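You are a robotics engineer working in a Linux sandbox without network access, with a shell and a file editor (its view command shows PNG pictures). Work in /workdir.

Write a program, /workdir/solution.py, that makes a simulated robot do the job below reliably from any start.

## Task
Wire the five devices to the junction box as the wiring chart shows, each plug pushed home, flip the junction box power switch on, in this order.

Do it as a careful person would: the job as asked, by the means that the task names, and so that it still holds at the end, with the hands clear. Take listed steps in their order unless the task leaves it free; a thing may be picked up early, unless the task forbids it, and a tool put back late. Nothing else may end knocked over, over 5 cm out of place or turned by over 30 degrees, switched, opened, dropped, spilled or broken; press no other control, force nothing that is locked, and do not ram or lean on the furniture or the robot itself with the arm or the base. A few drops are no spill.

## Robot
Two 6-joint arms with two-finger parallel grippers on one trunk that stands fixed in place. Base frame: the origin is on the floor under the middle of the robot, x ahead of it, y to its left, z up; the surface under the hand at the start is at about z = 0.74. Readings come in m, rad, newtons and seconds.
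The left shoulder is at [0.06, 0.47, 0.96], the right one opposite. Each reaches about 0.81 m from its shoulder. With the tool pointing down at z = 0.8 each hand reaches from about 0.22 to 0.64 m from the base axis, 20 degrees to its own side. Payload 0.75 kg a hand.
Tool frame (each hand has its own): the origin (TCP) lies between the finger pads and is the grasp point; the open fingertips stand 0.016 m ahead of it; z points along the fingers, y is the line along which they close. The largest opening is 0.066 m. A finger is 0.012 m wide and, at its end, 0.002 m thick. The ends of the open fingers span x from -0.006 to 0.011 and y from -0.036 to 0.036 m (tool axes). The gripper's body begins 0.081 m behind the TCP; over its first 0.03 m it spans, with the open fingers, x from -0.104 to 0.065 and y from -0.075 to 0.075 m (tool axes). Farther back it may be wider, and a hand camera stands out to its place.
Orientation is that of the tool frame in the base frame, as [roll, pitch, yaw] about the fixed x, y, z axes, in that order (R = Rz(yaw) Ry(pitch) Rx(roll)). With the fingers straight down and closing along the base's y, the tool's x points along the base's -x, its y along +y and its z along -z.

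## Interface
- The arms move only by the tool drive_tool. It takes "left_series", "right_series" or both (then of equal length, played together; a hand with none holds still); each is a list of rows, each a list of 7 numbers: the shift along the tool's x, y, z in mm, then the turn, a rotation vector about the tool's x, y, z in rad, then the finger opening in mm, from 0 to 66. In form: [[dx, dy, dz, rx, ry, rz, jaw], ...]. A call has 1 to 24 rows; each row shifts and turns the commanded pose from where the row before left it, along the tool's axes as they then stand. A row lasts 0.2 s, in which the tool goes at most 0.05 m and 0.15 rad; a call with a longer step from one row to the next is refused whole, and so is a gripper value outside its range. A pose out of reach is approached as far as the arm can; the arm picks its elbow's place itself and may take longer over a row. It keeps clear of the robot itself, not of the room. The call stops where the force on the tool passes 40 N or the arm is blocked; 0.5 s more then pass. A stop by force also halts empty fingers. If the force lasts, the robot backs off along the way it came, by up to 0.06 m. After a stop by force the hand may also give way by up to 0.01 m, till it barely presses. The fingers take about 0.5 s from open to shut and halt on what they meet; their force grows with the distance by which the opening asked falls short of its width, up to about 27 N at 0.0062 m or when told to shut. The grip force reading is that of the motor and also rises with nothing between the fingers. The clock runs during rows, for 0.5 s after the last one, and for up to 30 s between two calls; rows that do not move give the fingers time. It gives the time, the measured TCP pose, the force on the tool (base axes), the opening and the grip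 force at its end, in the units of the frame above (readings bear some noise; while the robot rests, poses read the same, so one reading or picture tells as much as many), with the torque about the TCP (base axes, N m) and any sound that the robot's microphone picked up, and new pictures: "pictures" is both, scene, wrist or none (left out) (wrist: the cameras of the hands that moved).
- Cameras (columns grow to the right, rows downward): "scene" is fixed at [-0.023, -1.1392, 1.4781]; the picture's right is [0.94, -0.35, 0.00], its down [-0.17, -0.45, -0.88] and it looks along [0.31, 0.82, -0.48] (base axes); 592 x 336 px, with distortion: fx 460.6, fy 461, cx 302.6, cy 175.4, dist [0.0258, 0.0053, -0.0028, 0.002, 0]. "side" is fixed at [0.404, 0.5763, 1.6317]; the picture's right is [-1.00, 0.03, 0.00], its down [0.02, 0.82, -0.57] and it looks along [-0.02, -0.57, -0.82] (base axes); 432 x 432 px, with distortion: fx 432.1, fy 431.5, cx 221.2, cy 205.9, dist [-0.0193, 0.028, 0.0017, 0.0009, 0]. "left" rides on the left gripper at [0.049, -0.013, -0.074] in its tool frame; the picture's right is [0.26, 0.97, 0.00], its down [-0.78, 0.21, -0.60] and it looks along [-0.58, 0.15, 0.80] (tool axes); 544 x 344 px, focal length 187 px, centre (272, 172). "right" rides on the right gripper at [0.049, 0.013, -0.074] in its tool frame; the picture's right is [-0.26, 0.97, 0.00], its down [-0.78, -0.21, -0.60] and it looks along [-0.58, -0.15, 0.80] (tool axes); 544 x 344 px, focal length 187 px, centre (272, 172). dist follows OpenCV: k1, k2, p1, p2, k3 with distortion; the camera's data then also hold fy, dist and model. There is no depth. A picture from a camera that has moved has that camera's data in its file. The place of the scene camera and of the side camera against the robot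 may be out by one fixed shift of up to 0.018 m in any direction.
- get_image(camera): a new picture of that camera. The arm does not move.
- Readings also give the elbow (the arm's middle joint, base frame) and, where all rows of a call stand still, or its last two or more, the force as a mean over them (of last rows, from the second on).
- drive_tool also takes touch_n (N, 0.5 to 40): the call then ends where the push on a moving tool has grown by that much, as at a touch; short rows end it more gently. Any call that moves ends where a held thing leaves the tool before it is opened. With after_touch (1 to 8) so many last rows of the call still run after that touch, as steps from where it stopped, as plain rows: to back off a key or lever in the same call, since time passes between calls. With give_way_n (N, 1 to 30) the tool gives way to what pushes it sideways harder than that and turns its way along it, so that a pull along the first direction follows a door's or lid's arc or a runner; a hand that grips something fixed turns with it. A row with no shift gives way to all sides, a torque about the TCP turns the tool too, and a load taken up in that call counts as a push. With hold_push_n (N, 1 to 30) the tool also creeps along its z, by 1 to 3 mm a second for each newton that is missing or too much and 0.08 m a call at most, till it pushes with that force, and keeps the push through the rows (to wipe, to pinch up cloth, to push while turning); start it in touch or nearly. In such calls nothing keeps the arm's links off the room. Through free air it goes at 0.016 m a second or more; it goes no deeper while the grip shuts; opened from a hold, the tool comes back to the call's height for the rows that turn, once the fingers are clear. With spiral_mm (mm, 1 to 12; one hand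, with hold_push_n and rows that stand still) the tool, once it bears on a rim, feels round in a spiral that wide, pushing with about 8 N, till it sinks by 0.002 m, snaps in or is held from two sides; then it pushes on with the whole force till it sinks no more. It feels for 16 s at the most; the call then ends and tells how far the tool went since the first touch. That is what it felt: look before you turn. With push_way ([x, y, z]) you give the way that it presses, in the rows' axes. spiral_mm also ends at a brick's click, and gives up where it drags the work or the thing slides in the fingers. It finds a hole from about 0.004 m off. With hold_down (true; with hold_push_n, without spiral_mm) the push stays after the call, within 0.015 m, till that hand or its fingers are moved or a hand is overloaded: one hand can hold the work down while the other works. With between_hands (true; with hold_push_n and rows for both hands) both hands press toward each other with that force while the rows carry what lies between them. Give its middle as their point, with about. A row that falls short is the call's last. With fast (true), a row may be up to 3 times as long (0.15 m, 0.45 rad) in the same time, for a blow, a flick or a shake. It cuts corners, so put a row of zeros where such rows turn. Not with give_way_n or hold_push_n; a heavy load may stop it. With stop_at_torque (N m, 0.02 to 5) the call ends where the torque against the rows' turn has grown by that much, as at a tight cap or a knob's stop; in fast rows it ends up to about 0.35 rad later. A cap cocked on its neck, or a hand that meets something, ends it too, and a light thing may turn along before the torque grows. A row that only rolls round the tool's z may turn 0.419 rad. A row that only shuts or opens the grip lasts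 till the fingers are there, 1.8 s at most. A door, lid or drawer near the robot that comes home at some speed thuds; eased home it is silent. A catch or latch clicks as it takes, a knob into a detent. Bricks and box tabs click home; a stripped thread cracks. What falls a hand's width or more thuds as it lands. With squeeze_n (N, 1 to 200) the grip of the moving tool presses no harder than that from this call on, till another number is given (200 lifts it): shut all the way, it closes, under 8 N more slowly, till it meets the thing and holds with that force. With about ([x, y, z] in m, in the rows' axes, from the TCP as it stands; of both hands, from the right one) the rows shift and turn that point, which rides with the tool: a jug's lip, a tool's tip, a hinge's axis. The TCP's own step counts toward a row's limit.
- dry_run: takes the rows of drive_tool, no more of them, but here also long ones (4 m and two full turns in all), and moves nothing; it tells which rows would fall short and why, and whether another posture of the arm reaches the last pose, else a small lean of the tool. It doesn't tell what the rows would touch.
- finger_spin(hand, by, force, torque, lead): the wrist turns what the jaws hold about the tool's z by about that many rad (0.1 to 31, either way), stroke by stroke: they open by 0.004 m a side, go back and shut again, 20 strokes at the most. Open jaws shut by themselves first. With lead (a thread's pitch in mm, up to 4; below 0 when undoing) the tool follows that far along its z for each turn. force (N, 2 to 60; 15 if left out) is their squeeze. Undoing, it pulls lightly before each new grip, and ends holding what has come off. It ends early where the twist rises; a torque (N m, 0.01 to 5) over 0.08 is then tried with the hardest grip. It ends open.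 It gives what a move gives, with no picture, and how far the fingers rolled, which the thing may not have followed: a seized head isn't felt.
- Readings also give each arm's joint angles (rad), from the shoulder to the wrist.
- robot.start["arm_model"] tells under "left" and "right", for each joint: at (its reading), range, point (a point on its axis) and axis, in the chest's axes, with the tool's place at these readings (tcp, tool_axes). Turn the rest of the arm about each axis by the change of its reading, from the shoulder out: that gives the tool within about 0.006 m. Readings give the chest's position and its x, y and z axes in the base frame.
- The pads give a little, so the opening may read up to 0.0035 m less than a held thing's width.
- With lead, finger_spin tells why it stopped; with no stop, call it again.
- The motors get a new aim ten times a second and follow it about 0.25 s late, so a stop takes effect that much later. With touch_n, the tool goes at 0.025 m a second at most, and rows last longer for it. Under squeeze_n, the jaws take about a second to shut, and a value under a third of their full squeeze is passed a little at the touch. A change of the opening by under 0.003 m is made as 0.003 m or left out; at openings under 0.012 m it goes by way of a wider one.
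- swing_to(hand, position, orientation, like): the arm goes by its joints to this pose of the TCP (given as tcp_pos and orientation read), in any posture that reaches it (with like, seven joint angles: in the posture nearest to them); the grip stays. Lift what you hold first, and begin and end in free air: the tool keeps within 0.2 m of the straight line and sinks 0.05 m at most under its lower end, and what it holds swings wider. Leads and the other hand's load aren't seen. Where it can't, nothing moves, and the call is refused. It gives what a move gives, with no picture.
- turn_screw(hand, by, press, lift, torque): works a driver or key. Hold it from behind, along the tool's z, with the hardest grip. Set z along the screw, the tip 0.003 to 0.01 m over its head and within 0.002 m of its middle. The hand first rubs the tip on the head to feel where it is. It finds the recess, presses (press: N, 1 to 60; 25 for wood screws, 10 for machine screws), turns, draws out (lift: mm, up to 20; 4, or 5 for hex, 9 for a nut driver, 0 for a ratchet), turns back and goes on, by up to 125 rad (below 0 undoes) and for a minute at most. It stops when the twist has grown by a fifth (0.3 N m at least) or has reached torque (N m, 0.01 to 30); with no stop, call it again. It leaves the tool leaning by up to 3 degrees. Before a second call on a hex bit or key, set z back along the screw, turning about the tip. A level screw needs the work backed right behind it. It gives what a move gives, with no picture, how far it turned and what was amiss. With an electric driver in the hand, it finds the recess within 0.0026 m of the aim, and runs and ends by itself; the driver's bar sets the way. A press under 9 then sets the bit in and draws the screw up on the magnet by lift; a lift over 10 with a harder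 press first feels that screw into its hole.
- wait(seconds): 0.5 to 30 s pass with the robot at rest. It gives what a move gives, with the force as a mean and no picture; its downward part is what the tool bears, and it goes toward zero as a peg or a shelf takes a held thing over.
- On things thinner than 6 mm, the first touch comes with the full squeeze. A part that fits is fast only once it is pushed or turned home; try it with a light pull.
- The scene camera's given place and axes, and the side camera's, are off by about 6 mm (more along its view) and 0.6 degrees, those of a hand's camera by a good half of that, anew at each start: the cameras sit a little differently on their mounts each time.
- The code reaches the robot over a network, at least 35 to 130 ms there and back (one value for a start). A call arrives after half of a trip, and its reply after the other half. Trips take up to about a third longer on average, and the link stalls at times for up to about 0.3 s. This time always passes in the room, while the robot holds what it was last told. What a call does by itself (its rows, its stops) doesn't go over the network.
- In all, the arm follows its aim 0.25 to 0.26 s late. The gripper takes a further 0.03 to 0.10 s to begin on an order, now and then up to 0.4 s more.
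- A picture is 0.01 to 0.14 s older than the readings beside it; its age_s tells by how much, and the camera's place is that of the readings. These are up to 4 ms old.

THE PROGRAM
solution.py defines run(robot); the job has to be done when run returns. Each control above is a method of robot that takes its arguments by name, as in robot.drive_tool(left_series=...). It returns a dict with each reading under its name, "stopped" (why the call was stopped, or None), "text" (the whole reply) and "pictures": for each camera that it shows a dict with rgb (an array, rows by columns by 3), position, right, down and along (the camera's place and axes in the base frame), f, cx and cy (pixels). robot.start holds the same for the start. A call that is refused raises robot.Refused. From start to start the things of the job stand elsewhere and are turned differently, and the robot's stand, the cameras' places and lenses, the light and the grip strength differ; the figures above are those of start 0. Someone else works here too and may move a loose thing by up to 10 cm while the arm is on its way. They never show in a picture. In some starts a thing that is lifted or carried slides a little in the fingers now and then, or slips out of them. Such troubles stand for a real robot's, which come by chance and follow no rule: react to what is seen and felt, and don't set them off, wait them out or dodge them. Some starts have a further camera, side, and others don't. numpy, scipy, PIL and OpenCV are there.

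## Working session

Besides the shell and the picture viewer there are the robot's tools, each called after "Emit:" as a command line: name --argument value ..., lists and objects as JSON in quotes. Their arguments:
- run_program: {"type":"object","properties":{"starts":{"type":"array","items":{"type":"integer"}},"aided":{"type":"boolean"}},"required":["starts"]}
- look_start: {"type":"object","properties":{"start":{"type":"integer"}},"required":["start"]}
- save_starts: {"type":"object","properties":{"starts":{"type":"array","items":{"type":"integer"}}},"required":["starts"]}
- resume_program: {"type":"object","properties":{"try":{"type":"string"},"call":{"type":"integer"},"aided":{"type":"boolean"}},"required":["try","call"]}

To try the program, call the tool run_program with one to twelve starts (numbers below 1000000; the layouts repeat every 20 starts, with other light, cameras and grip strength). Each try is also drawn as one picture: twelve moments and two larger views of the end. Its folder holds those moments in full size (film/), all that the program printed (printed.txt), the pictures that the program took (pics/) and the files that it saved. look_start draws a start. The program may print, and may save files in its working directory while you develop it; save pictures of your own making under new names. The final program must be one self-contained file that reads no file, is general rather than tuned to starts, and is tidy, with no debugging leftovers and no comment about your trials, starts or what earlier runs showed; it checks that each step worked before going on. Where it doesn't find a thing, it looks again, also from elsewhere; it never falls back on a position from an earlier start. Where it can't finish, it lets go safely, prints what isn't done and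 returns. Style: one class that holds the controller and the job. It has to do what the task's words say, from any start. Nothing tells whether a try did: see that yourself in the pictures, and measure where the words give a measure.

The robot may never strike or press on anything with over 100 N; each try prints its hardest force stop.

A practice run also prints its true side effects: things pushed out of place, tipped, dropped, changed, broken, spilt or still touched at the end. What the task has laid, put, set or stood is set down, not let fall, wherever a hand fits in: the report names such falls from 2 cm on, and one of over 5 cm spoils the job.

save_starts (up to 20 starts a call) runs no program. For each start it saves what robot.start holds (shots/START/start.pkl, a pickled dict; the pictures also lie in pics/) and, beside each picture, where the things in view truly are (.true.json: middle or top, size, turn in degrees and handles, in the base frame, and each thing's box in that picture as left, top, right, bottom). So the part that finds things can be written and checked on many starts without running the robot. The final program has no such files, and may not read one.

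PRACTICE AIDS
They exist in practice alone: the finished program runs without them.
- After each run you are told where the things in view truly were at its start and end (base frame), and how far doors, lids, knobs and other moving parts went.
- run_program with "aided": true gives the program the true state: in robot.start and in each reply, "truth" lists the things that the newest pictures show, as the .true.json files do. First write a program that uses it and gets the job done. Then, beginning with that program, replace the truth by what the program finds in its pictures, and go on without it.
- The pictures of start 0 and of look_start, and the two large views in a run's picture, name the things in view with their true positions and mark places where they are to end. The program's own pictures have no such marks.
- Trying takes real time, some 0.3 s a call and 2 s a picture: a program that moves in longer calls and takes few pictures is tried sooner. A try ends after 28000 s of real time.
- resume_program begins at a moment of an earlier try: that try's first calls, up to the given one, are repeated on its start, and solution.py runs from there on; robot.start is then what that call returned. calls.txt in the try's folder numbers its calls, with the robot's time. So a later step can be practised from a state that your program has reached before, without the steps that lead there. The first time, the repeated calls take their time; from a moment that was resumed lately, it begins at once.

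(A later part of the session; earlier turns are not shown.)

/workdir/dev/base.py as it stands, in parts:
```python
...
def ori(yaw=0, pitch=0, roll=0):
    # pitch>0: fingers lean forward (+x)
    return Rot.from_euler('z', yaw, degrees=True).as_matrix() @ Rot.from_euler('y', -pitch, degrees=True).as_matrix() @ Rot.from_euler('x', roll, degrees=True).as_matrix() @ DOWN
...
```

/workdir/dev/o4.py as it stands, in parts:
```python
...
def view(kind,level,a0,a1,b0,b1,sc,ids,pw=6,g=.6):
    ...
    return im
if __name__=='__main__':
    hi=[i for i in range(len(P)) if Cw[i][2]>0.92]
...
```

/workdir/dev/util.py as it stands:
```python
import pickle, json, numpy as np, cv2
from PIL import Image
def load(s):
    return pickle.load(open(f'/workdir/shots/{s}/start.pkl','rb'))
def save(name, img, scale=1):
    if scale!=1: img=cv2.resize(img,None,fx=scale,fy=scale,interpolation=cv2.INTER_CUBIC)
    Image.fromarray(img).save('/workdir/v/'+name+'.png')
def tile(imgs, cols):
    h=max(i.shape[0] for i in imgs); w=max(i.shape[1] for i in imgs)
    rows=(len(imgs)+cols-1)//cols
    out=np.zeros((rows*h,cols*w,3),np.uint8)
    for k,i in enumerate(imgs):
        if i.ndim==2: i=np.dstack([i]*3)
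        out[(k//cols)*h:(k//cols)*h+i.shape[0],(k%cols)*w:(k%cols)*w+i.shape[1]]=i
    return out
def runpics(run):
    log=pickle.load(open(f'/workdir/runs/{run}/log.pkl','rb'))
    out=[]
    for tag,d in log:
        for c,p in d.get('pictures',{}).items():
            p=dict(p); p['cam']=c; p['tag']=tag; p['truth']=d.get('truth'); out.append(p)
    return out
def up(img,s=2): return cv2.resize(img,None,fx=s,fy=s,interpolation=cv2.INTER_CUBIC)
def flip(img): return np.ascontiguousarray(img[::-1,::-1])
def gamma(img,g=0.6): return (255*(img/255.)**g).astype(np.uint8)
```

View /workdir/v/a.png

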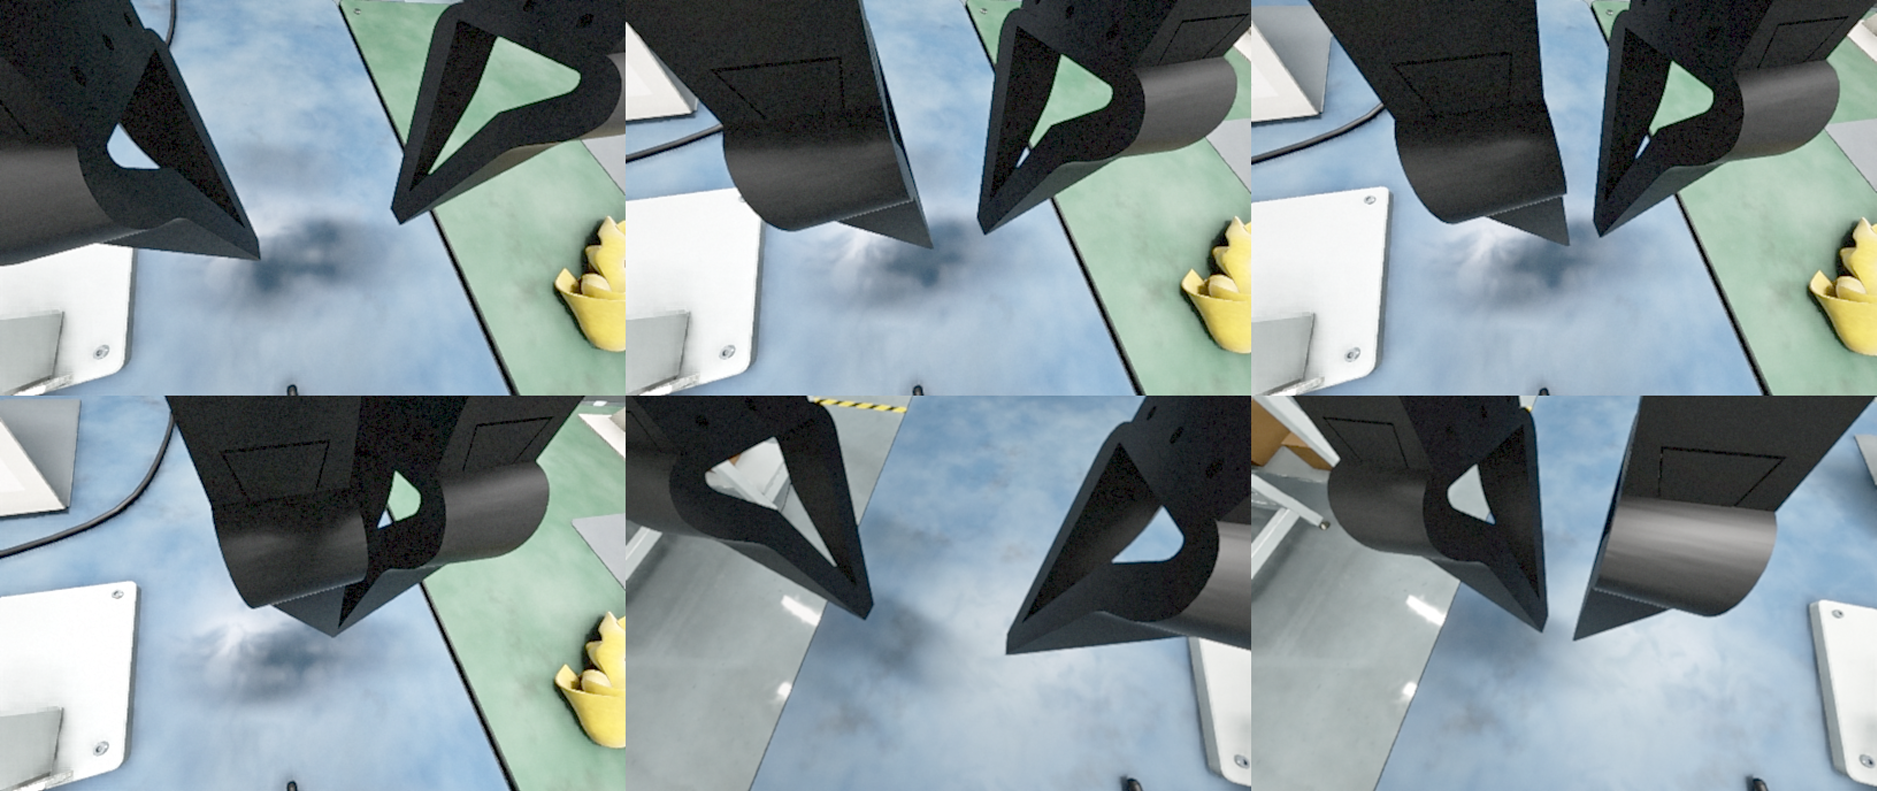

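```bash
cd /workdir; cat > dev/kin.py <<'EOF'
import numpy as np
from scipy.spatial.transform import Rotation as Rot
def rot(v):
    import cv2
    return cv2.Rodrigues(np.asarray(v, float))[0]
def rotvec(R):
    return Rot.from_matrix(R).as_rotvec()
J6 = [0, 1, 3, 4, 5, 6]
class Kin:
    def __init__(s, m, chest=(0, 0, 0.96)):
        s.at = np.array(m['at'])[J6]; s.ax = np.array(m['axis'])[J6]; s.ax /= np.linalg.norm(s.ax, axis=1)[:, None]
        s.pt = np.array(m['point'])[J6] + chest; s.tcp = np.array(m['tcp']) + chest
        u, _, v = np.linalg.svd(np.array(m['tool_axes']).T); s.R0 = u @ v
        s.range = np.array(m['range'])[J6]
    def fk(s, q):
        R = np.eye(3); t = np.zeros(3); ax = []; pt = []
        for j in range(6):
            ax.append(R @ s.ax[j]); pt.append(R @ s.pt[j] + t)
            Rj = rot(s.ax[j] * (q[j] - s.at[j])); t = t + R @ (s.pt[j] - Rj @ s.pt[j]); R = R @ Rj
        p = R @ s.tcp + t; ax = np.array(ax)
        return p, R @ s.R0, np.vstack([np.cross(ax, p - np.array(pt)).T, ax.T])
    def ik(s, p, R, q):
        q = np.array(q, float)
        for _ in range(40):
            a, A, J = s.fk(q); e = np.r_[p - a, rotvec(R @ A.T)]
            if np.abs(e).max() < 1e-6: break
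            d = np.linalg.solve(J.T @ J + 1e-7 * np.eye(6), J.T @ e); q += d * min(1, 0.3 / np.abs(d).max())
        return q
EOF
cd dev; cat > fr.py <<'EOF'
from util import *
from kin import *
from base import ori
np.set_printoptions(precision=3,suppress=True,linewidth=170)
k=Kin(load(0)['arm_model']['right'])
log=pickle.load(open('../runs/004_start0/log.pkl','rb'))
L=[d for t,d in log if t=='go'][-73:]
p0=np.array([.42,-.1,.8]); R=ori(0,25); i=1
E=[];T=[];QC=[];QM=[]
for ax in range(3):
    p=p0.copy()
    for s in [2]*6+[-2]*12+[2]*6:
        p[ax]+=s/1000; d=L[i]; i+=1
        q=np.array(d['right_joint angles'])[J6]; qc=k.ik(p,R,q)
        J=k.fk(q)[2]; E.append(qc-q); T.append(J.T@np.r_[d['right_wrist_force'],d['right_torque']]); QC.append(qc);QM.append(q)
E=np.array(E)*1000;T=np.array(T);QC=np.array(QC);QM=np.array(QM)
print(E.min(0),E.max(0))
for j in range(6): print(j,np.polyfit(E[:,j]/1000,T[:,j],1),np.corrcoef(E[:,j],T[:,j])[0,1])
im=np.full((500,1800,3),255,np.uint8)
for j in range(6):
    a=np.c_[(QC[:,j]-QC[:,j].mean())*4000+150+300*j,250-(QM[:,j]-QC[:,j].mean())*4000].astype(np.int32)
    cv2.polylines(im,[a],False,(255,0,0),1); cv2.line(im,(300*j,400),(300*j+300,100),(0,0,0),1)
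    for x in a: cv2.circle(im,tuple(x.tolist()),2,(0,0,255),-1)
save('a',im[80:420])
EOF
python3 fr.py
```

```text
[ -8.04  -23.703  -8.882 -11.276  -9.564  -3.942] [ 9.218  7.8   15.963 -1.023 -0.224  9.363]
0 [-10.797  -0.059] -0.14483958558384535
1 [-10.407   0.046] -0.2856150432324792
2 [-73.41   0.43] -0.8738550065067663
3 [14.001  0.104] 0.37434515659167183
4 [19.185  0.137] 0.13314006104014942
5 [-1.519  0.007] -0.2707019406682866
```

View /workdir/v/a.png

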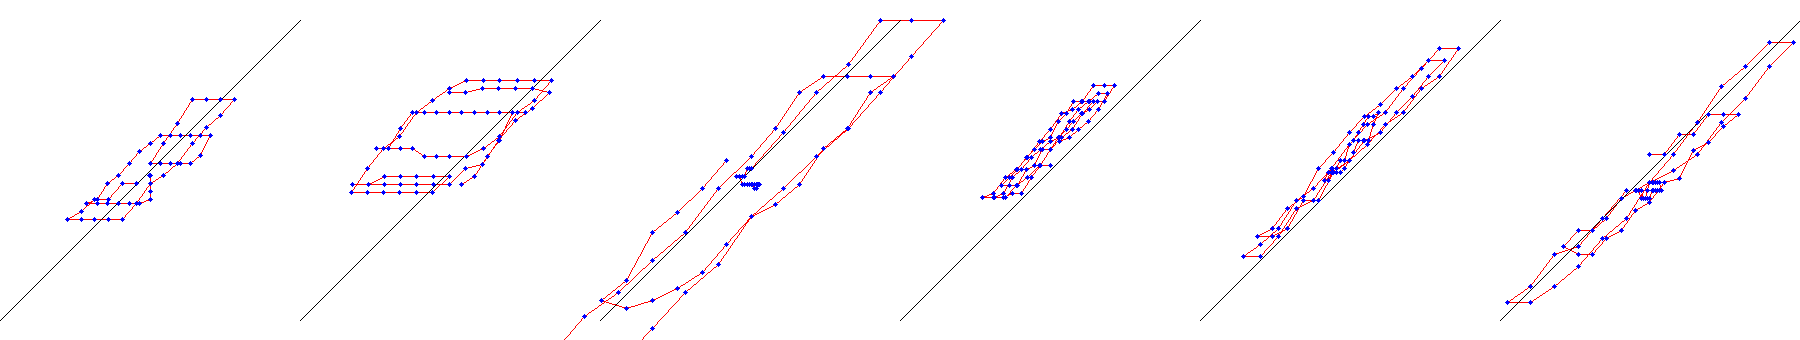

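```bash
cd /workdir/dev; cat > he.py <<'EOF'
from util import *
from kin import *
np.set_printoptions(precision=4,suppress=True,linewidth=170)
ims={'left':[],'right':[]}
for s in range(20):
    d=load(s)
    for h in('left','right'):
        p=d['pictures'][h]; R=Rot.from_euler('xyz',d[h+'_orientation']).as_matrix()
        if s%3==0: print(s,h,p['f'],p['cx'],p['cy'],p['rgb'].shape,R.T@(p['position']-d[h+'_tcp_pos']),R.T@p['along'],[k for k in p if k in('dist','fy')],p['rgb'].mean().round())
        ims[h].append(p['rgb'])
a=[np.mean([i.max(2)<45 for i in ims[h]],0)*255 for h in ims]
save('a',tile([flip(x.astype(np.uint8)) for x in a],2),1.7)
EOF
python3 he.py
```

```text
0 left 186.6 272.0 172.0 (344, 544, 3) [ 0.0484 -0.0124 -0.0742] [-0.5762  0.1524  0.803 ] [] 86.0
0 right 186.6 272.0 172.0 (344, 544, 3) [ 0.0491  0.0128 -0.0735] [-0.5773 -0.1536  0.802 ] [] 84.0
3 left 186.6 272.0 172.0 (344, 544, 3) [ 0.0491 -0.0131 -0.0745] [-0.575   0.1539  0.8036] [] 96.0
3 right 186.6 272.0 172.0 (344, 544, 3) [ 0.049   0.0126 -0.0739] [-0.5764 -0.1528  0.8027] [] 89.0
6 left 186.6 272.0 172.0 (344, 544, 3) [ 0.0477 -0.0134 -0.0744] [-0.5756  0.1538  0.8031] [] 100.0
6 right 186.6 272.0 172.0 (344, 544, 3) [ 0.048   0.0133 -0.0741] [-0.5761 -0.1529  0.8029] [] 110.0
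9 left 186.6 272.0 172.0 (344, 544, 3) [ 0.048  -0.0132 -0.0743] [-0.5785  0.1528  0.8012] [] 90.0
9 right 186.6 272.0 172.0 (344, 544, 3) [ 0.0446  0.0121 -0.0686] [-0.5785 -0.1525  0.8014] [] 86.0
12 left 186.6 272.0 172.0 (344, 544, 3) [ 0.0484 -0.0137 -0.0742] [-0.5774  0.1522  0.8022] [] 100.0
12 right 186.6 272.0 172.0 (344, 544, 3) [ 0.0483  0.013  -0.0739] [-0.5784 -0.1545  0.8011] [] 91.0
15 left 186.6 272.0 172.0 (344, 544, 3) [ 0.049  -0.0136 -0.0745] [-0.5778  0.1535  0.8017] [] 123.0
15 right 186.6 272.0 172.0 (344, 544, 3) [ 0.0484  0.0126 -0.0738] [-0.5781 -0.1527  0.8016] [] 111.0
18 left 186.6 272.0 172.0 (344, 544, 3) [ 0.0485 -0.0134 -0.0743] [-0.5765  0.1524  0.8027] [] 95.0
18 right 186.6 272.0 172.0 (344, 544, 3) [ 0.0482  0.0128 -0.0737] [-0.5774 -0.1527  0.8021] [] 65.0
```

View /workdir/v/a.png

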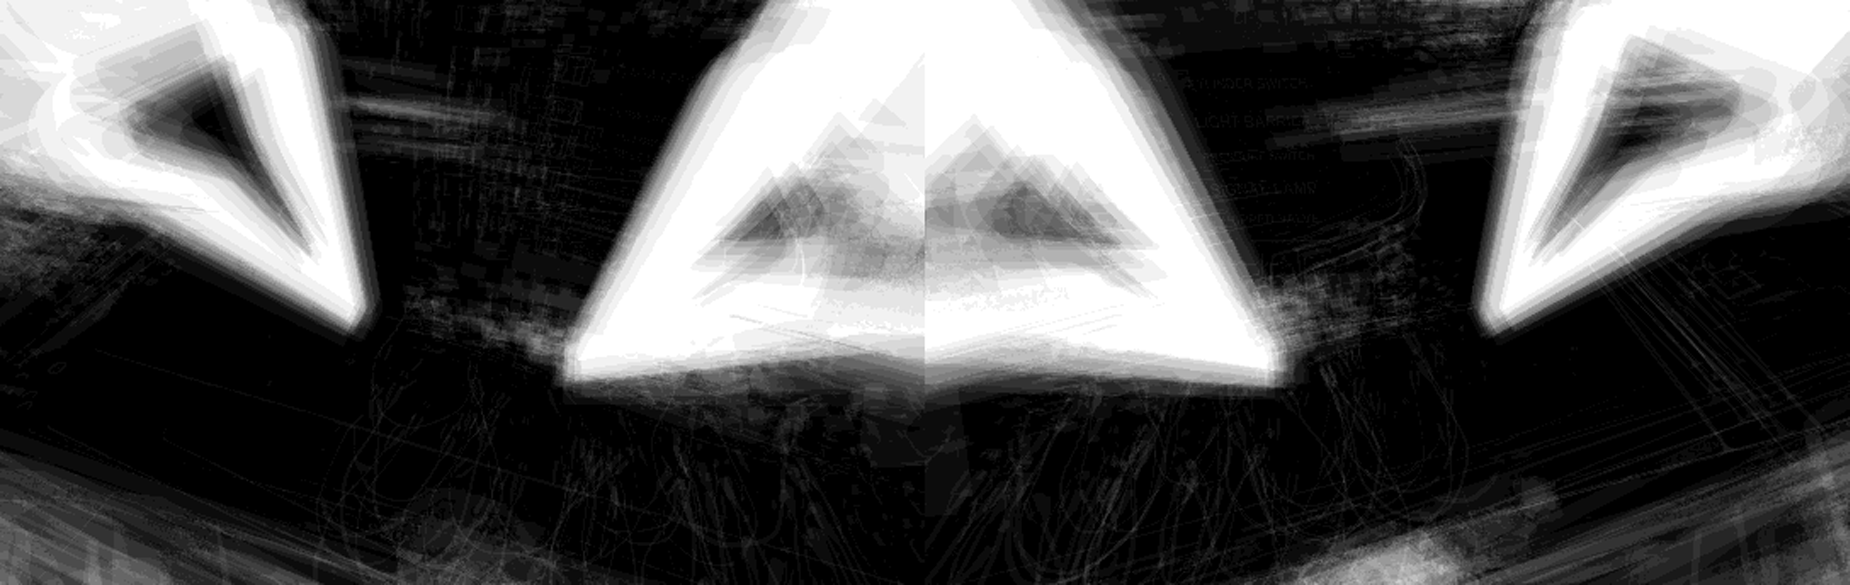

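```bash
cd /workdir/dev; cat > fing.py <<'EOF'
from util import *
from kin import *
from scipy.optimize import least_squares
np.set_printoptions(precision=2,suppress=True,linewidth=170)
def nominal(h):
    s=1 if h=='right' else -1
    al=np.array([-0.5768,-0.1531*s,0.8025]); ri=np.array([-0.2566*s,0.9665,0]); al/=np.linalg.norm(al); ri-=al*(al@ri); ri/=np.linalg.norm(ri)
    return np.array([48.5,13*s,-74.0]),np.c_[ri,np.cross(al,ri),al]
data=[]
for s in range(20):
    d=load(s)
    for k,h in enumerate(('left','right')):
        data.append((2*s+k,h,66,d['pictures'][h]['rgb']))
        p=d['pictures'][h]; R=Rot.from_euler('xyz',d[h+'_orientation']).as_matrix(); e=R.T@(p['position']-d[h+'_tcp_pos'])*1000-nominal(h)[0]
        if np.abs(e).max()>1.5: print(s,h,e)
P=runpics('004_start0')
for i,p in enumerate(P):
    g=(66,50,36,24,14,0,66)[i%7]
    if g>=24 or g==14: data.append((0 if p['cam']=='left' else 1,p['cam'],g,p['rgb']))
def proj(X,h,e):
    C,R=nominal(h); q=(X-C-e[:3])@(rot(e[3:]/1000)@R); return q[:,:2]/q[:,2:]*186.6+[271.5,171.5]
def edges(m,g,h):
    xb,xa,z0,xc,t,xd,yd=m; out=[]
    for s in(1,-1):
        for k,(a,b,n,lo,hi) in enumerate((((xb,0,z0),(xc,0,-25),14,.04,1),((xa,0,z0),(xb,0,z0),4,.2,.8),((xa,t,z0),(xd,yd,-10),12,.05,.9))):
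            near=(s==1)==(h=='right')
            if near and g<50 and k<2: continue
            u=np.linspace(lo,hi,n)[:,None]; X=np.array(a)*(1-u)+np.array(b)*u; T=np.array(b)-a; T=T/np.linalg.norm(T)+0*X
            X[:,1]=s*(X[:,1]+g/2); T[:,1]*=s
            out.append(np.c_[X,T,np.full(n,s*(1 if k==0 else -1 if k==2 else 1))])
    return np.vstack(out)
def measure(img,uv,nr,rng):
    g=cv2.GaussianBlur(np.sqrt(img.max(2).astype(np.float32)+4),(0,0),.6)
    t=np.arange(-rng-1,rng+1.01,.25); S=(uv[:,None]+t[None,:,None]*nr[:,None]).astype(np.float32)
    pr=cv2.remap(g,S[...,0],S[...,1],cv2.INTER_LINEAR); d=pr[:,8:]-pr[:,:-8]; t=t[4:-4]
    k=(d*(pr[:,:-8]<9)).argmax(1); w=np.maximum(d-0.7*d[np.arange(len(k)),k][:,None],0)*(np.abs(t-t[k][:,None])<1.6)
    return (w*t).sum(1)/(w.sum(1)+1e-9),d[np.arange(len(k)),k]>1.5
m=np.array([-3,5,16,-13,1.5,12,22.]); E=np.zeros((40,6))
if __name__=='__main__':
  for it,rng in enumerate((12,12,8,5,3,2,2)):
    obs=[]
    for i,h,g,img in data:
        X=edges(m,g,h); uv=proj(X[:,:3],h,E[i]); tg=proj(X[:,:3]+X[:,3:6]*.1,h,E[i])-uv; tg/=np.linalg.norm(tg,axis=1)[:,None]
        nr=np.c_[tg[:,1],-tg[:,0]]*X[:,6:]*SG if 'SG' in globals() else np.c_[tg[:,1],-tg[:,0]]*X[:,6:]
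        if it==0 and i==0 and g==66 and 'SG' not in globals():
            a=uv[5]+nr[5]*15; b=uv[5]-nr[5]*15; SG=1 if img[int(a[1]),int(a[0])].max()>img[int(b[1]),int(b[0])].max() else -1; nr*=SG; print('SG',SG)
        o,ok=measure(img,uv,nr,rng); obs.append((uv+nr*o[:,None],nr,ok))
    def res(v):
        mm=v[:7]; EE=v[7:].reshape(40,6)
        r=[(((proj(edges(mm,g,h)[:,:3],h,EE[i])-u)*n).sum(1)*ok)/.3 for (i,h,g,_),(u,n,ok) in zip(data,obs)]
        return np.concatenate(r+[(EE/[2,2,2,4,4,4]).ravel()*.5])
    import scipy.sparse as sp
    rows=[]
    for (i,h,g,_),(u,n,ok) in zip(data,obs):
        a=np.zeros((len(u),247)); a[:,:7]=1; a[:,7+6*i:13+6*i]=1; rows.append(a)
    rows.append(np.eye(247)[7:])
    s=least_squares(res,np.r_[m,E.ravel()],loss='cauchy',f_scale=max(1,rng/2),jac_sparsity=sp.csr_matrix(np.vstack(rows)),max_nfev=12)
    m=s.x[:7];E=s.x[7:].reshape(40,6); print(m,np.median(np.abs(s.fun))*.3,E.std(0),E.mean(0))
  print(E[[0,1,19]])
  ims=[]
  for j in (0,1,19,30,42,43):
    i,h,g,img=data[j]; im=up(gamma(img,.6),3); 
    for u in proj(edges(m,g,h)[:,:3],h,E[i]): cv2.circle(im,tuple(((u+.5)*3-.5).round().astype(int).tolist()),1,(255,0,0),-1)
    ims.append(flip(im[300:700,480:1100]))
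  save('a',tile(ims,3))
EOF
time python3 fing.py
```

```text
5 right [-3.02 -1.2   4.62]
9 right [-3.89 -0.95  5.4 ]
SG -1
[-2.1   8.36 15.59 -9.7   0.97 10.61 21.14] 1.0633464348307766 [1.26 1.36 0.56 0.1  0.11 0.15] [-0.13 -0.03  0.05  0.01 -0.01  0.  ]
[-1.55  7.02 17.22 -9.78  2.02 10.46 20.83] 0.852415685813721 [1.78 1.96 0.79 0.15 0.15 0.21] [-0.26  0.    0.06  0.   -0.02  0.  ]
[-1.66  7.6  16.36 -9.73  1.61 10.77 20.31] 0.6662002076941353 [1.96 2.1  0.89 0.16 0.17 0.23] [-0.3   0.02  0.07  0.   -0.02  0.  ]
[-1.92  7.92 16.14 -9.75  1.09 10.99 19.26] 0.5055838333505993 [2.05 2.19 0.95 0.17 0.17 0.25] [-0.28  0.03  0.08  0.   -0.02  0.  ]
[ -1.61   7.96  16.31 -10.09   0.84  11.25  18.94] 0.3498647995902408 [2.07 2.24 0.98 0.17 0.18 0.26] [-0.29  0.06  0.08  0.   -0.02  0.  ]
[ -1.57   8.03  16.29 -10.11   0.59  11.43  18.58] 0.26858971077103333 [2.08 2.27 1.01 0.17 0.18 0.27] [-0.28  0.07  0.09  0.   -0.02  0.  ]
[ -1.52   8.09  16.22 -10.12   0.55  11.57  18.2 ] 0.24920890609564295 [2.1  2.3  1.03 0.18 0.18 0.28] [-0.28  0.08  0.09 -0.   -0.02 -0.  ]
[[-0.41 -0.87  0.56 -0.4  -0.07  0.73]
 [-2.29  6.99  0.49 -0.28 -0.14 -1.12]
 [-0.83  0.66 -1.89  0.04 -0.17 -0.13]]
real	0m15.280s
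user	0m15.361s
sys	0m0.084s
```

View /workdir/v/a.png

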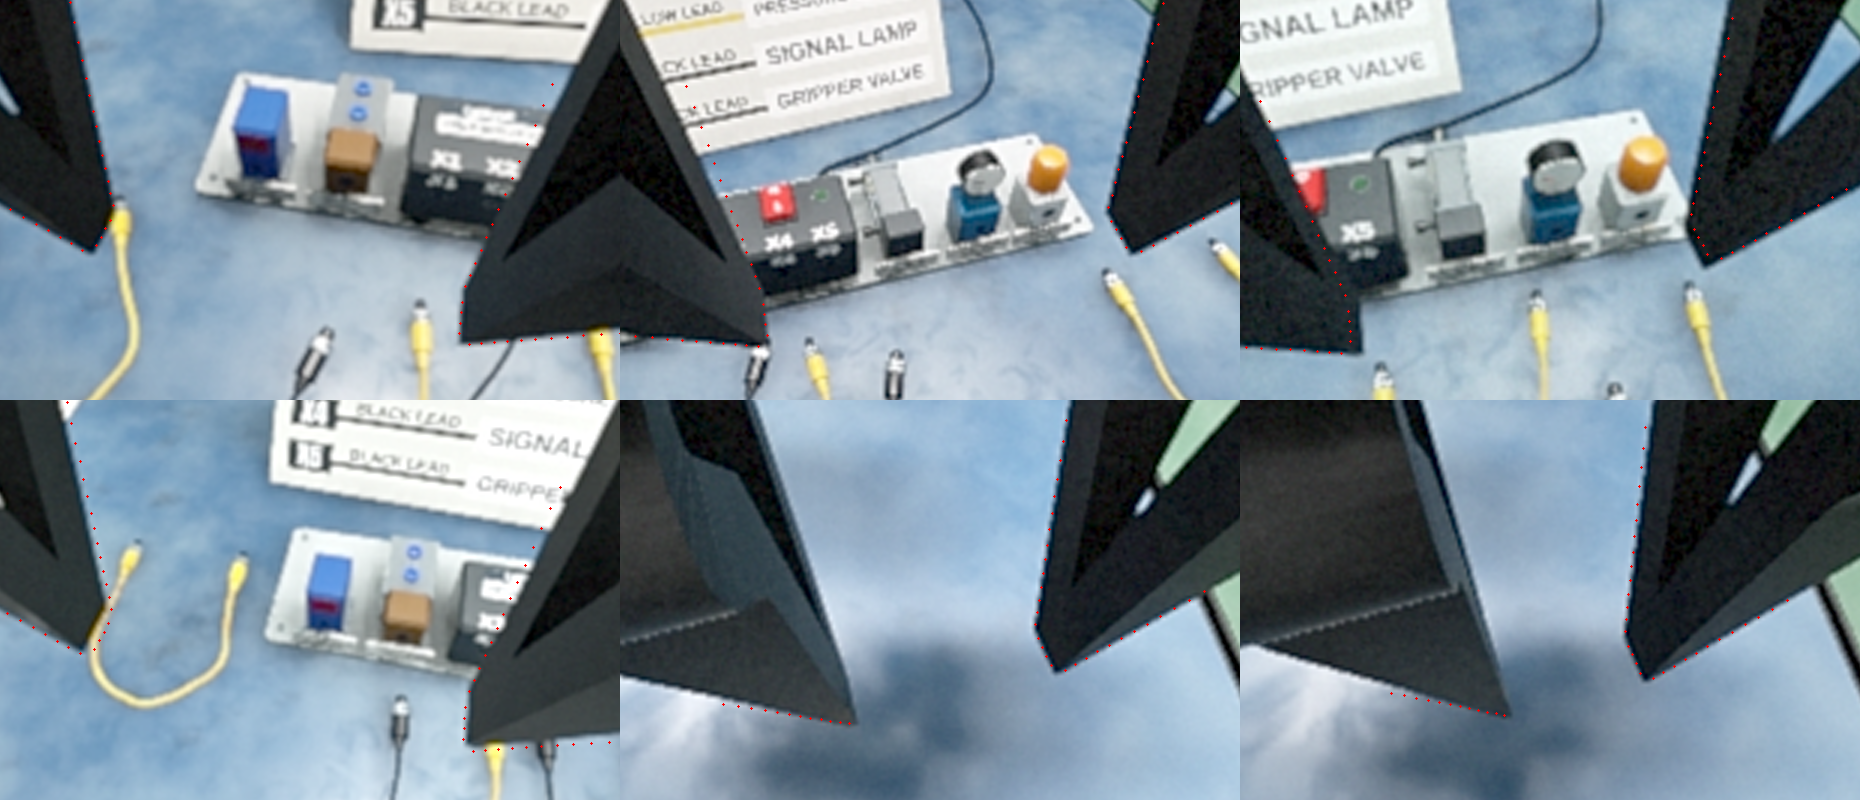

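```bash
cd /workdir/dev; cat > fing2.py <<'EOF'
from fing import *
def edges(m,g,h):
    xb,xa,z0,xc,t,xd,yd,yc=m; out=[]
    for s in(1,-1):
        for k,(a,b,n,lo,hi) in enumerate((((xb,0,z0),(xc,yc,-25),16,.04,1),((xa,0,z0),(xb,0,z0),4,.25,.75),((xa,t,z0),(xd,yd,-10),12,.06,.9))):
            near=(s==1)==(h=='right')
            if near and g<60 and k<2: continue
            u=np.linspace(lo,hi,n)[:,None]; X=np.array(a)*(1-u)+np.array(b)*u; T=np.array(b)-a; T=T/np.linalg.norm(T)+0*X
            X[:,1]=s*(X[:,1]+g/2); T[:,1]*=s
            out.append(np.c_[X,T,np.full(n,s*(-1 if k==0 else 1 if k==2 else -1))])
    return np.vstack(out)
m=np.array([-1.5,8,16.2,-10,.5,11.5,18,0]); E=np.zeros((40,6))
for it,rng in enumerate((16,16,10,6,4,3,2,2,2)):
    obs=[]
    for i,h,g,img in data:
        X=edges(m,g,h); uv=proj(X[:,:3],h,E[i]); tg=proj(X[:,:3]+X[:,3:6]*.1,h,E[i])-uv; tg/=np.linalg.norm(tg,axis=1)[:,None]
        nr=np.c_[tg[:,1],-tg[:,0]]*X[:,6:]
        o,ok=measure(img,uv,nr,rng); obs.append((uv+nr*o[:,None],nr,ok))
    for k in range(4):
        H=np.diag(np.r_[np.full(8,1e-3),np.tile(1/np.array([2.5,2.5,2.5,5,5,5])**2,40)]); b=-H@np.r_[0*m,E.ravel()]; rs=[]
        for (i,h,g,_),(u,n,ok) in zip(data,obs):
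            f=lambda v:((proj(edges(v[:8],g,h)[:,:3],h,v[8:])-u)*n).sum(1)*ok
            v=np.r_[m,E[i]]; r=f(v); J=np.array([(f(v+d*1e-3)-r)/1e-3 for d in np.eye(14)]).T
            w=1/(1+(r/(rng*.2))**2)/.5**2; ix=np.r_[0:8,8+6*i:14+6*i]; H[np.ix_(ix,ix)]+=J.T@(J*w[:,None]); b[ix]-=J.T@(w*r); rs+=list(r[ok])
        d=np.linalg.solve(H,b); m+=d[:8]; E+=d[8:].reshape(40,6)
    print(m,np.median(np.abs(rs)).round(2),E.std(0),E.mean(0))
print(E[[0,1,11,19]])
ims=[]
for j in (0,1,19,30,42,43):
    i,h,g,img=data[j]; im=up(gamma(img,.6),3); 
    for u in proj(edges(m,g,h)[:,:3],h,E[i]): cv2.circle(im,tuple(((u+.5)*3-.5).round().astype(int).tolist()),1,(255,0,0),-1)
    ims.append(flip(im[300:700,480:1100]))
save('a',tile(ims,3))
EOF
time python3 fing2.py
```

```text
5 right [-3.02 -1.2   4.62]
9 right [-3.89 -0.95  5.4 ]
[ -1.28   8.39  16.57 -15.08   0.94  14.62  10.42   3.31] 0.16 [3.1  2.22 3.51 5.04 4.92 7.39] [ 0.   -0.1   0.73 -0.44 -0.03 -0.83]
[ -1.47   7.99  15.88 -16.23   2.24  13.48  13.33   4.14] 0.12 [3.14 2.48 3.57 3.99 4.91 5.15] [ 0.   -0.04 -0.   -0.1  -0.01 -0.33]
[ -1.41   7.91  15.74 -16.24   2.58  13.29  13.64   4.14] 0.11 [3.11 2.45 3.57 3.53 3.33 4.59] [-0.   -0.06 -0.08 -0.49 -0.01 -0.28]
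[ -1.4    7.9   15.75 -16.26   2.62  13.3   13.51   4.14] 0.1 [3.12 2.45 3.56 3.26 2.45 3.7 ] [-0.   -0.05 -0.03 -0.58 -0.   -0.03]
[ -1.39   7.91  15.76 -16.27   2.61  13.3   13.47   4.14] 0.1 [3.12 2.45 3.57 3.17 2.19 3.36] [-0.   -0.04 -0.01 -0.57 -0.    0.15]
[ -1.38   7.91  15.76 -16.26   2.6   13.3   13.46   4.14] 0.09 [3.12 2.45 3.55 3.1  2.14 3.24] [-0.   -0.03 -0.   -0.57 -0.    0.2 ]
[ -1.38   7.9   15.76 -16.24   2.61  13.3   13.43   4.13] 0.1 [3.11 2.45 3.55 2.96 1.97 3.13] [-0.   -0.03 -0.01 -0.54  0.    0.26]
[ -1.38   7.9   15.76 -16.25   2.6   13.3   13.44   4.13] 0.09 [3.11 2.45 3.55 2.96 1.96 3.12] [-0.   -0.03 -0.   -0.53  0.    0.27]
[ -1.38   7.9   15.76 -16.25   2.61  13.3   13.43   4.13] 0.09 [3.11 2.45 3.55 2.96 1.95 3.13] [-0.   -0.03 -0.   -0.53  0.    0.26]
[[  0.07  -2.11   0.25 -12.3   -0.22  -0.67]
 [ -1.59   6.96  -0.04  -1.88  -3.33  -0.24]
 [  5.81  -0.07  -6.3    1.74  -1.06  -1.01]
 [  1.24   1.65  -7.92   1.18  -0.31  -0.65]]
real	0m8.963s
user	0m8.913s
sys	0m0.238s
```

```bash
mkdir -p /workdir/src; cd /workdir/src; cat > a_geom.py <<'EOF'
import itertools
from types import SimpleNamespace as Thing

import cv2
import numpy as np
from scipy.spatial.transform import Rotation

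HANDS = ("left", "right")
JOINTS = [0, 1, 3, 4, 5, 6]
X, Y, Z = np.eye(3)

# The panel's frame (mm): the origin is on the bench under socket X3, x points into the sockets, z up.
SOCKET_Z = 46.0
SOCKETS = {
    "light barrier": (205.8, "yellow", (15, 45, 130)),
    "gripper valve": (139.0, "black", (70, 40, 15)),
    "X1": (72.0, "yellow", (20, 26, 32)),
    "X2": (36.0, "yellow", (20, 26, 32)),
    "X3": (0.0, "yellow", (20, 26, 32)),
    "X4": (-36.0, "black", (20, 26, 32)),
    "X5": (-72.0, "black", (20, 26, 32)),
    "cylinder switch": (-138.0, "yellow", (20, 26, 32)),
    "pressure switch": (-204.8, "yellow", (10, 75, 115)),
    "signal lamp": (-270.3, "black", (130, 135, 135)),
}
CHART = {"X1": "cylinder switch", "X2": "light barrier", "X3": "pressure switch",
         "X4": "signal lamp", "X5": "gripper valve"}
HOLE_RADIUS = {"yellow": 4.2, "black": 5.7}
BOX_TOP = 76.0


# ---------------------------------------------------------------- geometry

def unit(v):
    return v / np.maximum(np.linalg.norm(v, axis=-1, keepdims=True), 1e-12)


def rotation(vector):
    return cv2.Rodrigues(np.asarray(vector, float))[0]


def rotation_vector(matrix):
    return Rotation.from_matrix(matrix).as_rotvec()


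def attitude(yaw=0.0, pitch=0.0, roll=0.0):
    """Tool axes: fingers down, leaned ahead by pitch, rolled about the heading, turned by yaw (degrees)."""
    return Rotation.from_euler("yxz", [-pitch, roll, yaw], degrees=True).as_matrix() @ np.diag([-1.0, 1.0, -1.0])


def forward(arm, q):
    """Tool place and axes, and a point and the direction of each joint's axis (base frame)."""
    turn, shift, points, axes = np.eye(3), np.zeros(3), [], []
    for point, axis, angle in zip(arm.points, arm.axes, q - arm.at):
        points.append(turn @ point + shift)
        axes.append(turn @ axis)
        turn = turn @ rotation(axis * angle)
        shift = points[-1] - turn @ point
    return turn @ arm.tcp + shift, turn @ arm.tool, np.array(points), np.array(axes)


def jacobian(place, points, axes):
    return np.vstack([np.cross(axes, place - points).T, axes.T])


def inverse(arm, place, axes, q):
    """Joint angles near q that put the tool at this pose (base frame), or None."""
    q = np.array(q, float)
    for _ in range(40):
        p, r, points, directions = forward(arm, q)
        error = np.r_[(place - p) / 300, rotation_vector(axes @ r.T)]
        if np.abs(error).max() < 2e-6:
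            return q
        j = jacobian(p, points, directions) / np.array([300, 300, 300, 1, 1, 1])[:, None]
        step = np.linalg.solve(j.T @ j + 1e-6 * np.eye(6), j.T @ error)
        q += step * min(1.0, 0.4 / np.abs(step).max())
        q[2] = max(q[2], 0.02)
    return None


def project(view, points):
    q = (np.asarray(points, float) - view.place) @ view.axes
    return q[..., :2] / np.maximum(q[..., 2:], 1e-3) * view.f + view.centre


def rays(view, pixels):
    q = (np.asarray(pixels, float) - view.centre) / view.f
    return unit(np.concatenate([q, np.ones_like(q[..., :1])], -1) @ view.axes.T)


def on_level(view, pixels, height):
    r = rays(view, pixels)
    return view.place + r * (height - view.place[2]) / r[..., 2:]


def pixel_gradient(view, points):
    """How the pixels of these points change with the points' coordinates."""
    q = (points - view.place) @ view.axes
    g = np.zeros(q.shape[:-1] + (2, 3))
    g[..., 0, 0] = g[..., 1, 1] = view.f / q[..., 2]
    g[..., 2] = -view.f * q[..., :2] / q[..., 2:] ** 2
    return g @ view.axes.T


def sample(image, pixels, border=0.0):
    flat = np.asarray(pixels, np.float32)
    flat = flat.reshape(-1, flat.shape[-2], 2)
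    out = cv2.remap(image, flat, None, cv2.INTER_LINEAR, borderValue=(border,) * 4)
    return out.reshape(np.shape(pixels)[:-1] + image.shape[2:])


def peak(score):
    """The best value of a score map and its place (column, row) to a fraction of a cell."""
    row, column = np.unravel_index(np.argmax(score), score.shape)
    place = np.array([column, row], float)
    for k, line, i in ((0, score[row], column), (1, score[:, column], row)):
        if 0 < i < len(line) - 1:
            place[k] += 0.5 * (line[i - 1] - line[i + 1]) / min(line[i - 1] - 2 * line[i] + line[i + 1], -1e-9)
    return float(score[row, column]), place

EOF
cat > b_panel.py <<'EOF'

# ---------------------------------------------------------------- the panel's landmarks

DOTS_PER_MM = 6


def tone(rgb):
    return np.sqrt(np.asarray(rgb, np.float32) + 4)


def decal(middle, up, width, height, colour):
    """A flat piece of the panel, seen from the robot's side, with a drawing of it."""
    image = np.empty((round(height * DOTS_PER_MM), round(width * DOTS_PER_MM), 3), np.float32)
    image[:] = colour
    return Thing(middle=np.array(middle, float), right=-Y, up=up, image=image,
                 mask=np.ones(image.shape[:2], np.float32))


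def decal_points(mark):
    rows, columns = mark.mask.shape
    v, u = np.mgrid[:rows, :columns]
    return (mark.middle + (u[..., None] - (columns - 1) / 2) / DOTS_PER_MM * mark.right
            - (v[..., None] - (rows - 1) / 2) / DOTS_PER_MM * mark.up)


def paint(mark, middle, width, height, colour, text=None):
    """Paints a rectangle, or lettering that fills it."""
    offset = decal_points(mark) - middle
    u, v = offset @ mark.right / width + 0.5, 0.5 - offset @ mark.up / height
    cover = ((u >= 0) & (u <= 1) & (v >= 0) & (v <= 1)).astype(np.float32)
    if text:
        ink = np.zeros((160, 300), np.uint8)
        cv2.putText(ink, text, (20, 130), cv2.FONT_HERSHEY_SIMPLEX, 4, 255, 19, cv2.LINE_AA)
        left, top, w, h = cv2.boundingRect(ink)
        cover *= sample(ink.astype(np.float32) / 255, np.stack([left + u * w, top + v * h], -1))
    mark.image += cover[..., None] * (np.float32(colour) - mark.image)


def socket_decal(name, margin=6.0):
    y, kind, face = SOCKETS[name]
    radius = HOLE_RADIUS[kind]
    mark = decal((0, y, SOCKET_Z), Z, 2 * (radius + margin), 2 * (radius + margin), face)
    distance = np.linalg.norm(decal_points(mark) - mark.middle, axis=-1)
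    mark.image[distance < radius + 1.3] = (100, 105, 110)
    mark.image[distance < radius] = (8, 10, 18)
    mark.mask[distance > radius + margin] = 0
    return mark


def paint_box_top(mark):
    for name in CHART:
        paint(mark, (10.0, SOCKETS[name][0] + 0.6, BOX_TOP), 20.0, 12.4, (235, 235, 235), name)
    paint(mark, (42.2, 45.7, BOX_TOP), 71.6, 17.8, (235, 235, 235))
    paint(mark, (42.2, 45.7, BOX_TOP), 61.0, 6.0, (190, 190, 190))
    paint(mark, (56.5, 45.7, BOX_TOP), 35.0, 9.0, (190, 190, 190))
    paint(mark, (51.0, -40.0, BOX_TOP), 23.0, 36.0, (220, 20, 20))
    return mark


def box_top_decal():
    mark = decal((34, 0, BOX_TOP), X, 190, 66, (65, 68, 72))
    return paint_box_top(mark)


def landmarks():
    marks = [socket_decal(name) for name in SOCKETS]
    for name in CHART:
        y = SOCKETS[name][0]
        front = decal((0, y + 0.4, 63.5), Z, 25, 16, SOCKETS[name][2])
        paint(front, (0, y + 0.4, 65.2), 18.2, 11.0, (150, 155, 155), name)
        marks += [front, paint_box_top(decal((11.5, y + 0.6, BOX_TOP), X, 28, 18, (65, 68, 72)))]
    for y in (76.0, 15.5):
        marks.append(paint_box_top(decal((40.0, y, BOX_TOP), X, 24, 26, (65, 68, 72))))
    window = decal((0, 205.8, 72.5), Z, 27, 23, SOCKETS["light barrier"][2])
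    paint(window, (0, 205.8, 74.2), 22.4, 17.5, (100, 8, 20))
    return marks + [window]


def match_decal(view, mark, reach, hidden=None):
    """Looks for the mark within reach pixels of where it is expected; gives (score, pixel) or None."""
    to_camera = view.place - mark.middle
    pixel = project(view, mark.middle)
    rows, columns = view.tone.shape[:2]
    if (unit(to_camera) @ np.cross(mark.right, mark.up) < 0.3 or -to_camera @ view.axes[:, 2] < 30
            or not (8 < pixel[0] < columns - 8 and 8 < pixel[1] < rows - 8)):
        return None
    spread = 2 * pixel_gradient(view, mark.middle) @ np.c_[mark.right, -mark.up] / DOTS_PER_MM
    half = (np.array(mark.mask.shape[::-1]) - 1) / 2
    size = np.ceil(np.abs(spread) @ half).astype(int) + 1
    if size.max() > 120 or np.linalg.svd(spread)[1][1] * DOTS_PER_MM < 0.6:
        return None
    warp = np.c_[2 * spread, 2 * size + 0.5 - 2 * spread @ half]
    shape = tuple(2 * size + 1)
    drawn, mask = (cv2.resize(cv2.warpAffine(a, warp, (2 * shape[0], 2 * shape[1]), borderMode=border), shape,
                              interpolation=cv2.INTER_AREA)
                   for a, border in ((mark.image, cv2.BORDER_REPLICATE), (mark.mask, cv2.BORDER_CONSTANT)))
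    drawn = tone(cv2.GaussianBlur(drawn, (0, 0), 1.3))
    pad = size + round(2 * reach)
    grid = pixel + np.stack(np.meshgrid(np.arange(-pad[0], pad[0] + 1), np.arange(-pad[1], pad[1] + 1)), -1) / 2
    mask = (mask > 0.9).astype(np.float32)
    whole = mask.sum()
    if hidden is not None:
        inner = grid[pad[1] - size[1]:pad[1] + size[1] + 1, pad[0] - size[0]:pad[0] + size[0] + 1]
        mask *= sample(hidden, inner, 1.0) < 0.1
    if mask.sum() < max(0.5 * whole, 60):
        return None
    score = np.nan_to_num(cv2.matchTemplate(sample(view.tone, grid), drawn, cv2.TM_CCOEFF_NORMED, mask=mask),
                          posinf=0.0, neginf=0.0)
    best, place = peak(score)
    shift = place - (pad - size)
    return None if np.abs(shift).max() >= round(2 * reach) else (best, pixel + shift / 2)

EOF
cd ../dev; cat > t1.py <<'EOF'
from util import *
exec(open('../src/a_geom.py').read()+open('../src/b_panel.py').read())
np.set_printoptions(precision=2,suppress=True,linewidth=170)
P,K,tracks,Rs0,Cs0,masks=pickle.load(open('ba_in.pkl','rb'))
Rw,Cw,Xw=pickle.load(open('ba_w.pkl','rb'))
O=np.array([470,-49.6,740.])
M=landmarks(); obs=[[] for m in M]
import time; t=time.time()
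for i,p in enumerate(P):
    v=Thing(place=Cw[i]*1000-O,axes=Rw[i],f=186.6,centre=np.array([271.5,171.5]),tone=tone(p['rgb']))
    hid=(masks[p['cam']]==0).astype(np.float32)
    for k,m in enumerate(M):
        r=match_decal(v,m,4,hid)
        if r: obs[k].append((r[0],r[1]-project(v,m.middle),pixel_gradient(v,m.middle)))
print((time.time()-t)/len(P))
for k,m in enumerate(M):
    sc=np.array([o[0] for o in obs[k]]); g=[o for o in obs[k] if o[0]>0.55]
    if len(g)<2: print(k,m.middle,sc); continue
    A=np.vstack([o[2] for o in g]); b=np.concatenate([o[1] for o in g]); w=np.ones(len(b))
    for _ in range(5):
        d=np.linalg.solve(A.T@(A*w[:,None])+.2*np.eye(3),A.T@(b*w)); r=b-A@d; w=1/(1+(r/.5)**2)
    print(k,m.middle,len(sc),len(g),'score',np.median(sc).round(2),'d',d,'res',np.median(np.abs(r)).round(2),np.abs(r).max().round(1))
EOF
python3 t1.py
```

```text
0.047363939492598824
0 [  0.  205.8  46. ] 15 15 score 0.95 d [-0.07 -0.03 -0.09] res 0.12 0.6
1 [  0. 139.  46.] 15 15 score 0.95 d [ 0.09 -0.22 -0.04] res 0.13 0.9
2 [ 0. 72. 46.] 16 16 score 0.89 d [0.06 0.47 0.09] res 0.07 0.3
3 [ 0. 36. 46.] 16 15 score 0.92 d [-0.13  0.43  0.22] res 0.07 0.7
4 [ 0.  0. 46.] 19 19 score 0.93 d [-0.11  0.39  0.33] res 0.09 0.5
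5 [  0. -36.  46.] 16 16 score 0.93 d [-0.1   0.29  0.42] res 0.08 0.3
6 [  0. -72.  46.] 17 17 score 0.93 d [-0.32  0.32  0.58] res 0.1 0.3
7 [   0. -138.   46.] 18 18 score 0.92 d [-0.17  0.17  0.55] res 0.08 0.7
8 [   0.  -204.8   46. ] 15 15 score 0.94 d [-0.11 -0.17  0.56] res 0.09 1.0
9 [   0.  -270.3   46. ] 13 13 score 0.99 d [-0.12  0.17  0.61] res 0.07 0.4
10 [ 0.  72.4 63.5] 16 16 score 0.75 d [-0.    1.16 -0.11] res 0.15 0.7
11 [11.5 72.6 76. ] 13 13 score 0.76 d [-0.41  0.99  0.49] res 0.09 0.8
12 [ 0.  36.4 63.5] 19 19 score 0.96 d [-0.09 -0.29  0.17] res 0.08 0.8
13 [11.5 36.6 76. ] 16 16 score 0.94 d [-0.19 -0.42  0.55] res 0.08 0.6
14 [ 0.   0.4 63.5] 18 18 score 0.91 d [-0.16 -0.38  0.1 ] res 0.07 1.6
15 [11.5  0.6 76. ] 16 16 score 0.88 d [-0.5  -0.42  0.59] res 0.14 0.7
16 [  0.  -35.6  63.5] 11 11 score 0.95 d [-0.2  -0.58  0.23] res 0.04 0.2
17 [ 11.5 -35.4  76. ] 14 14 score 0.92 d [-0.36 -1.01  0.68] res 0.11 0.9
18 [  0.  -71.6  63.5] 14 14 score 0.95 d [-0.21 -0.45  0.37] res 0.06 0.3
19 [ 11.5 -71.4  76. ] 12 12 score 0.94 d [-0.34 -0.61  0.79] res 0.06 0.5
20 [40. 76. 76.] 9 9 score 0.98 d [-0.64 -0.29  0.19] res 0.17 0.4
21 [40.  15.5 76. ] 11 11 score 0.98 d [-0.81  0.15  0.45] res 0.06 0.3
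22 [  0.  205.8  72.5] 10 10 score 0.9 d [-0.19 -0.4   0.51] res 0.41 1.7
```

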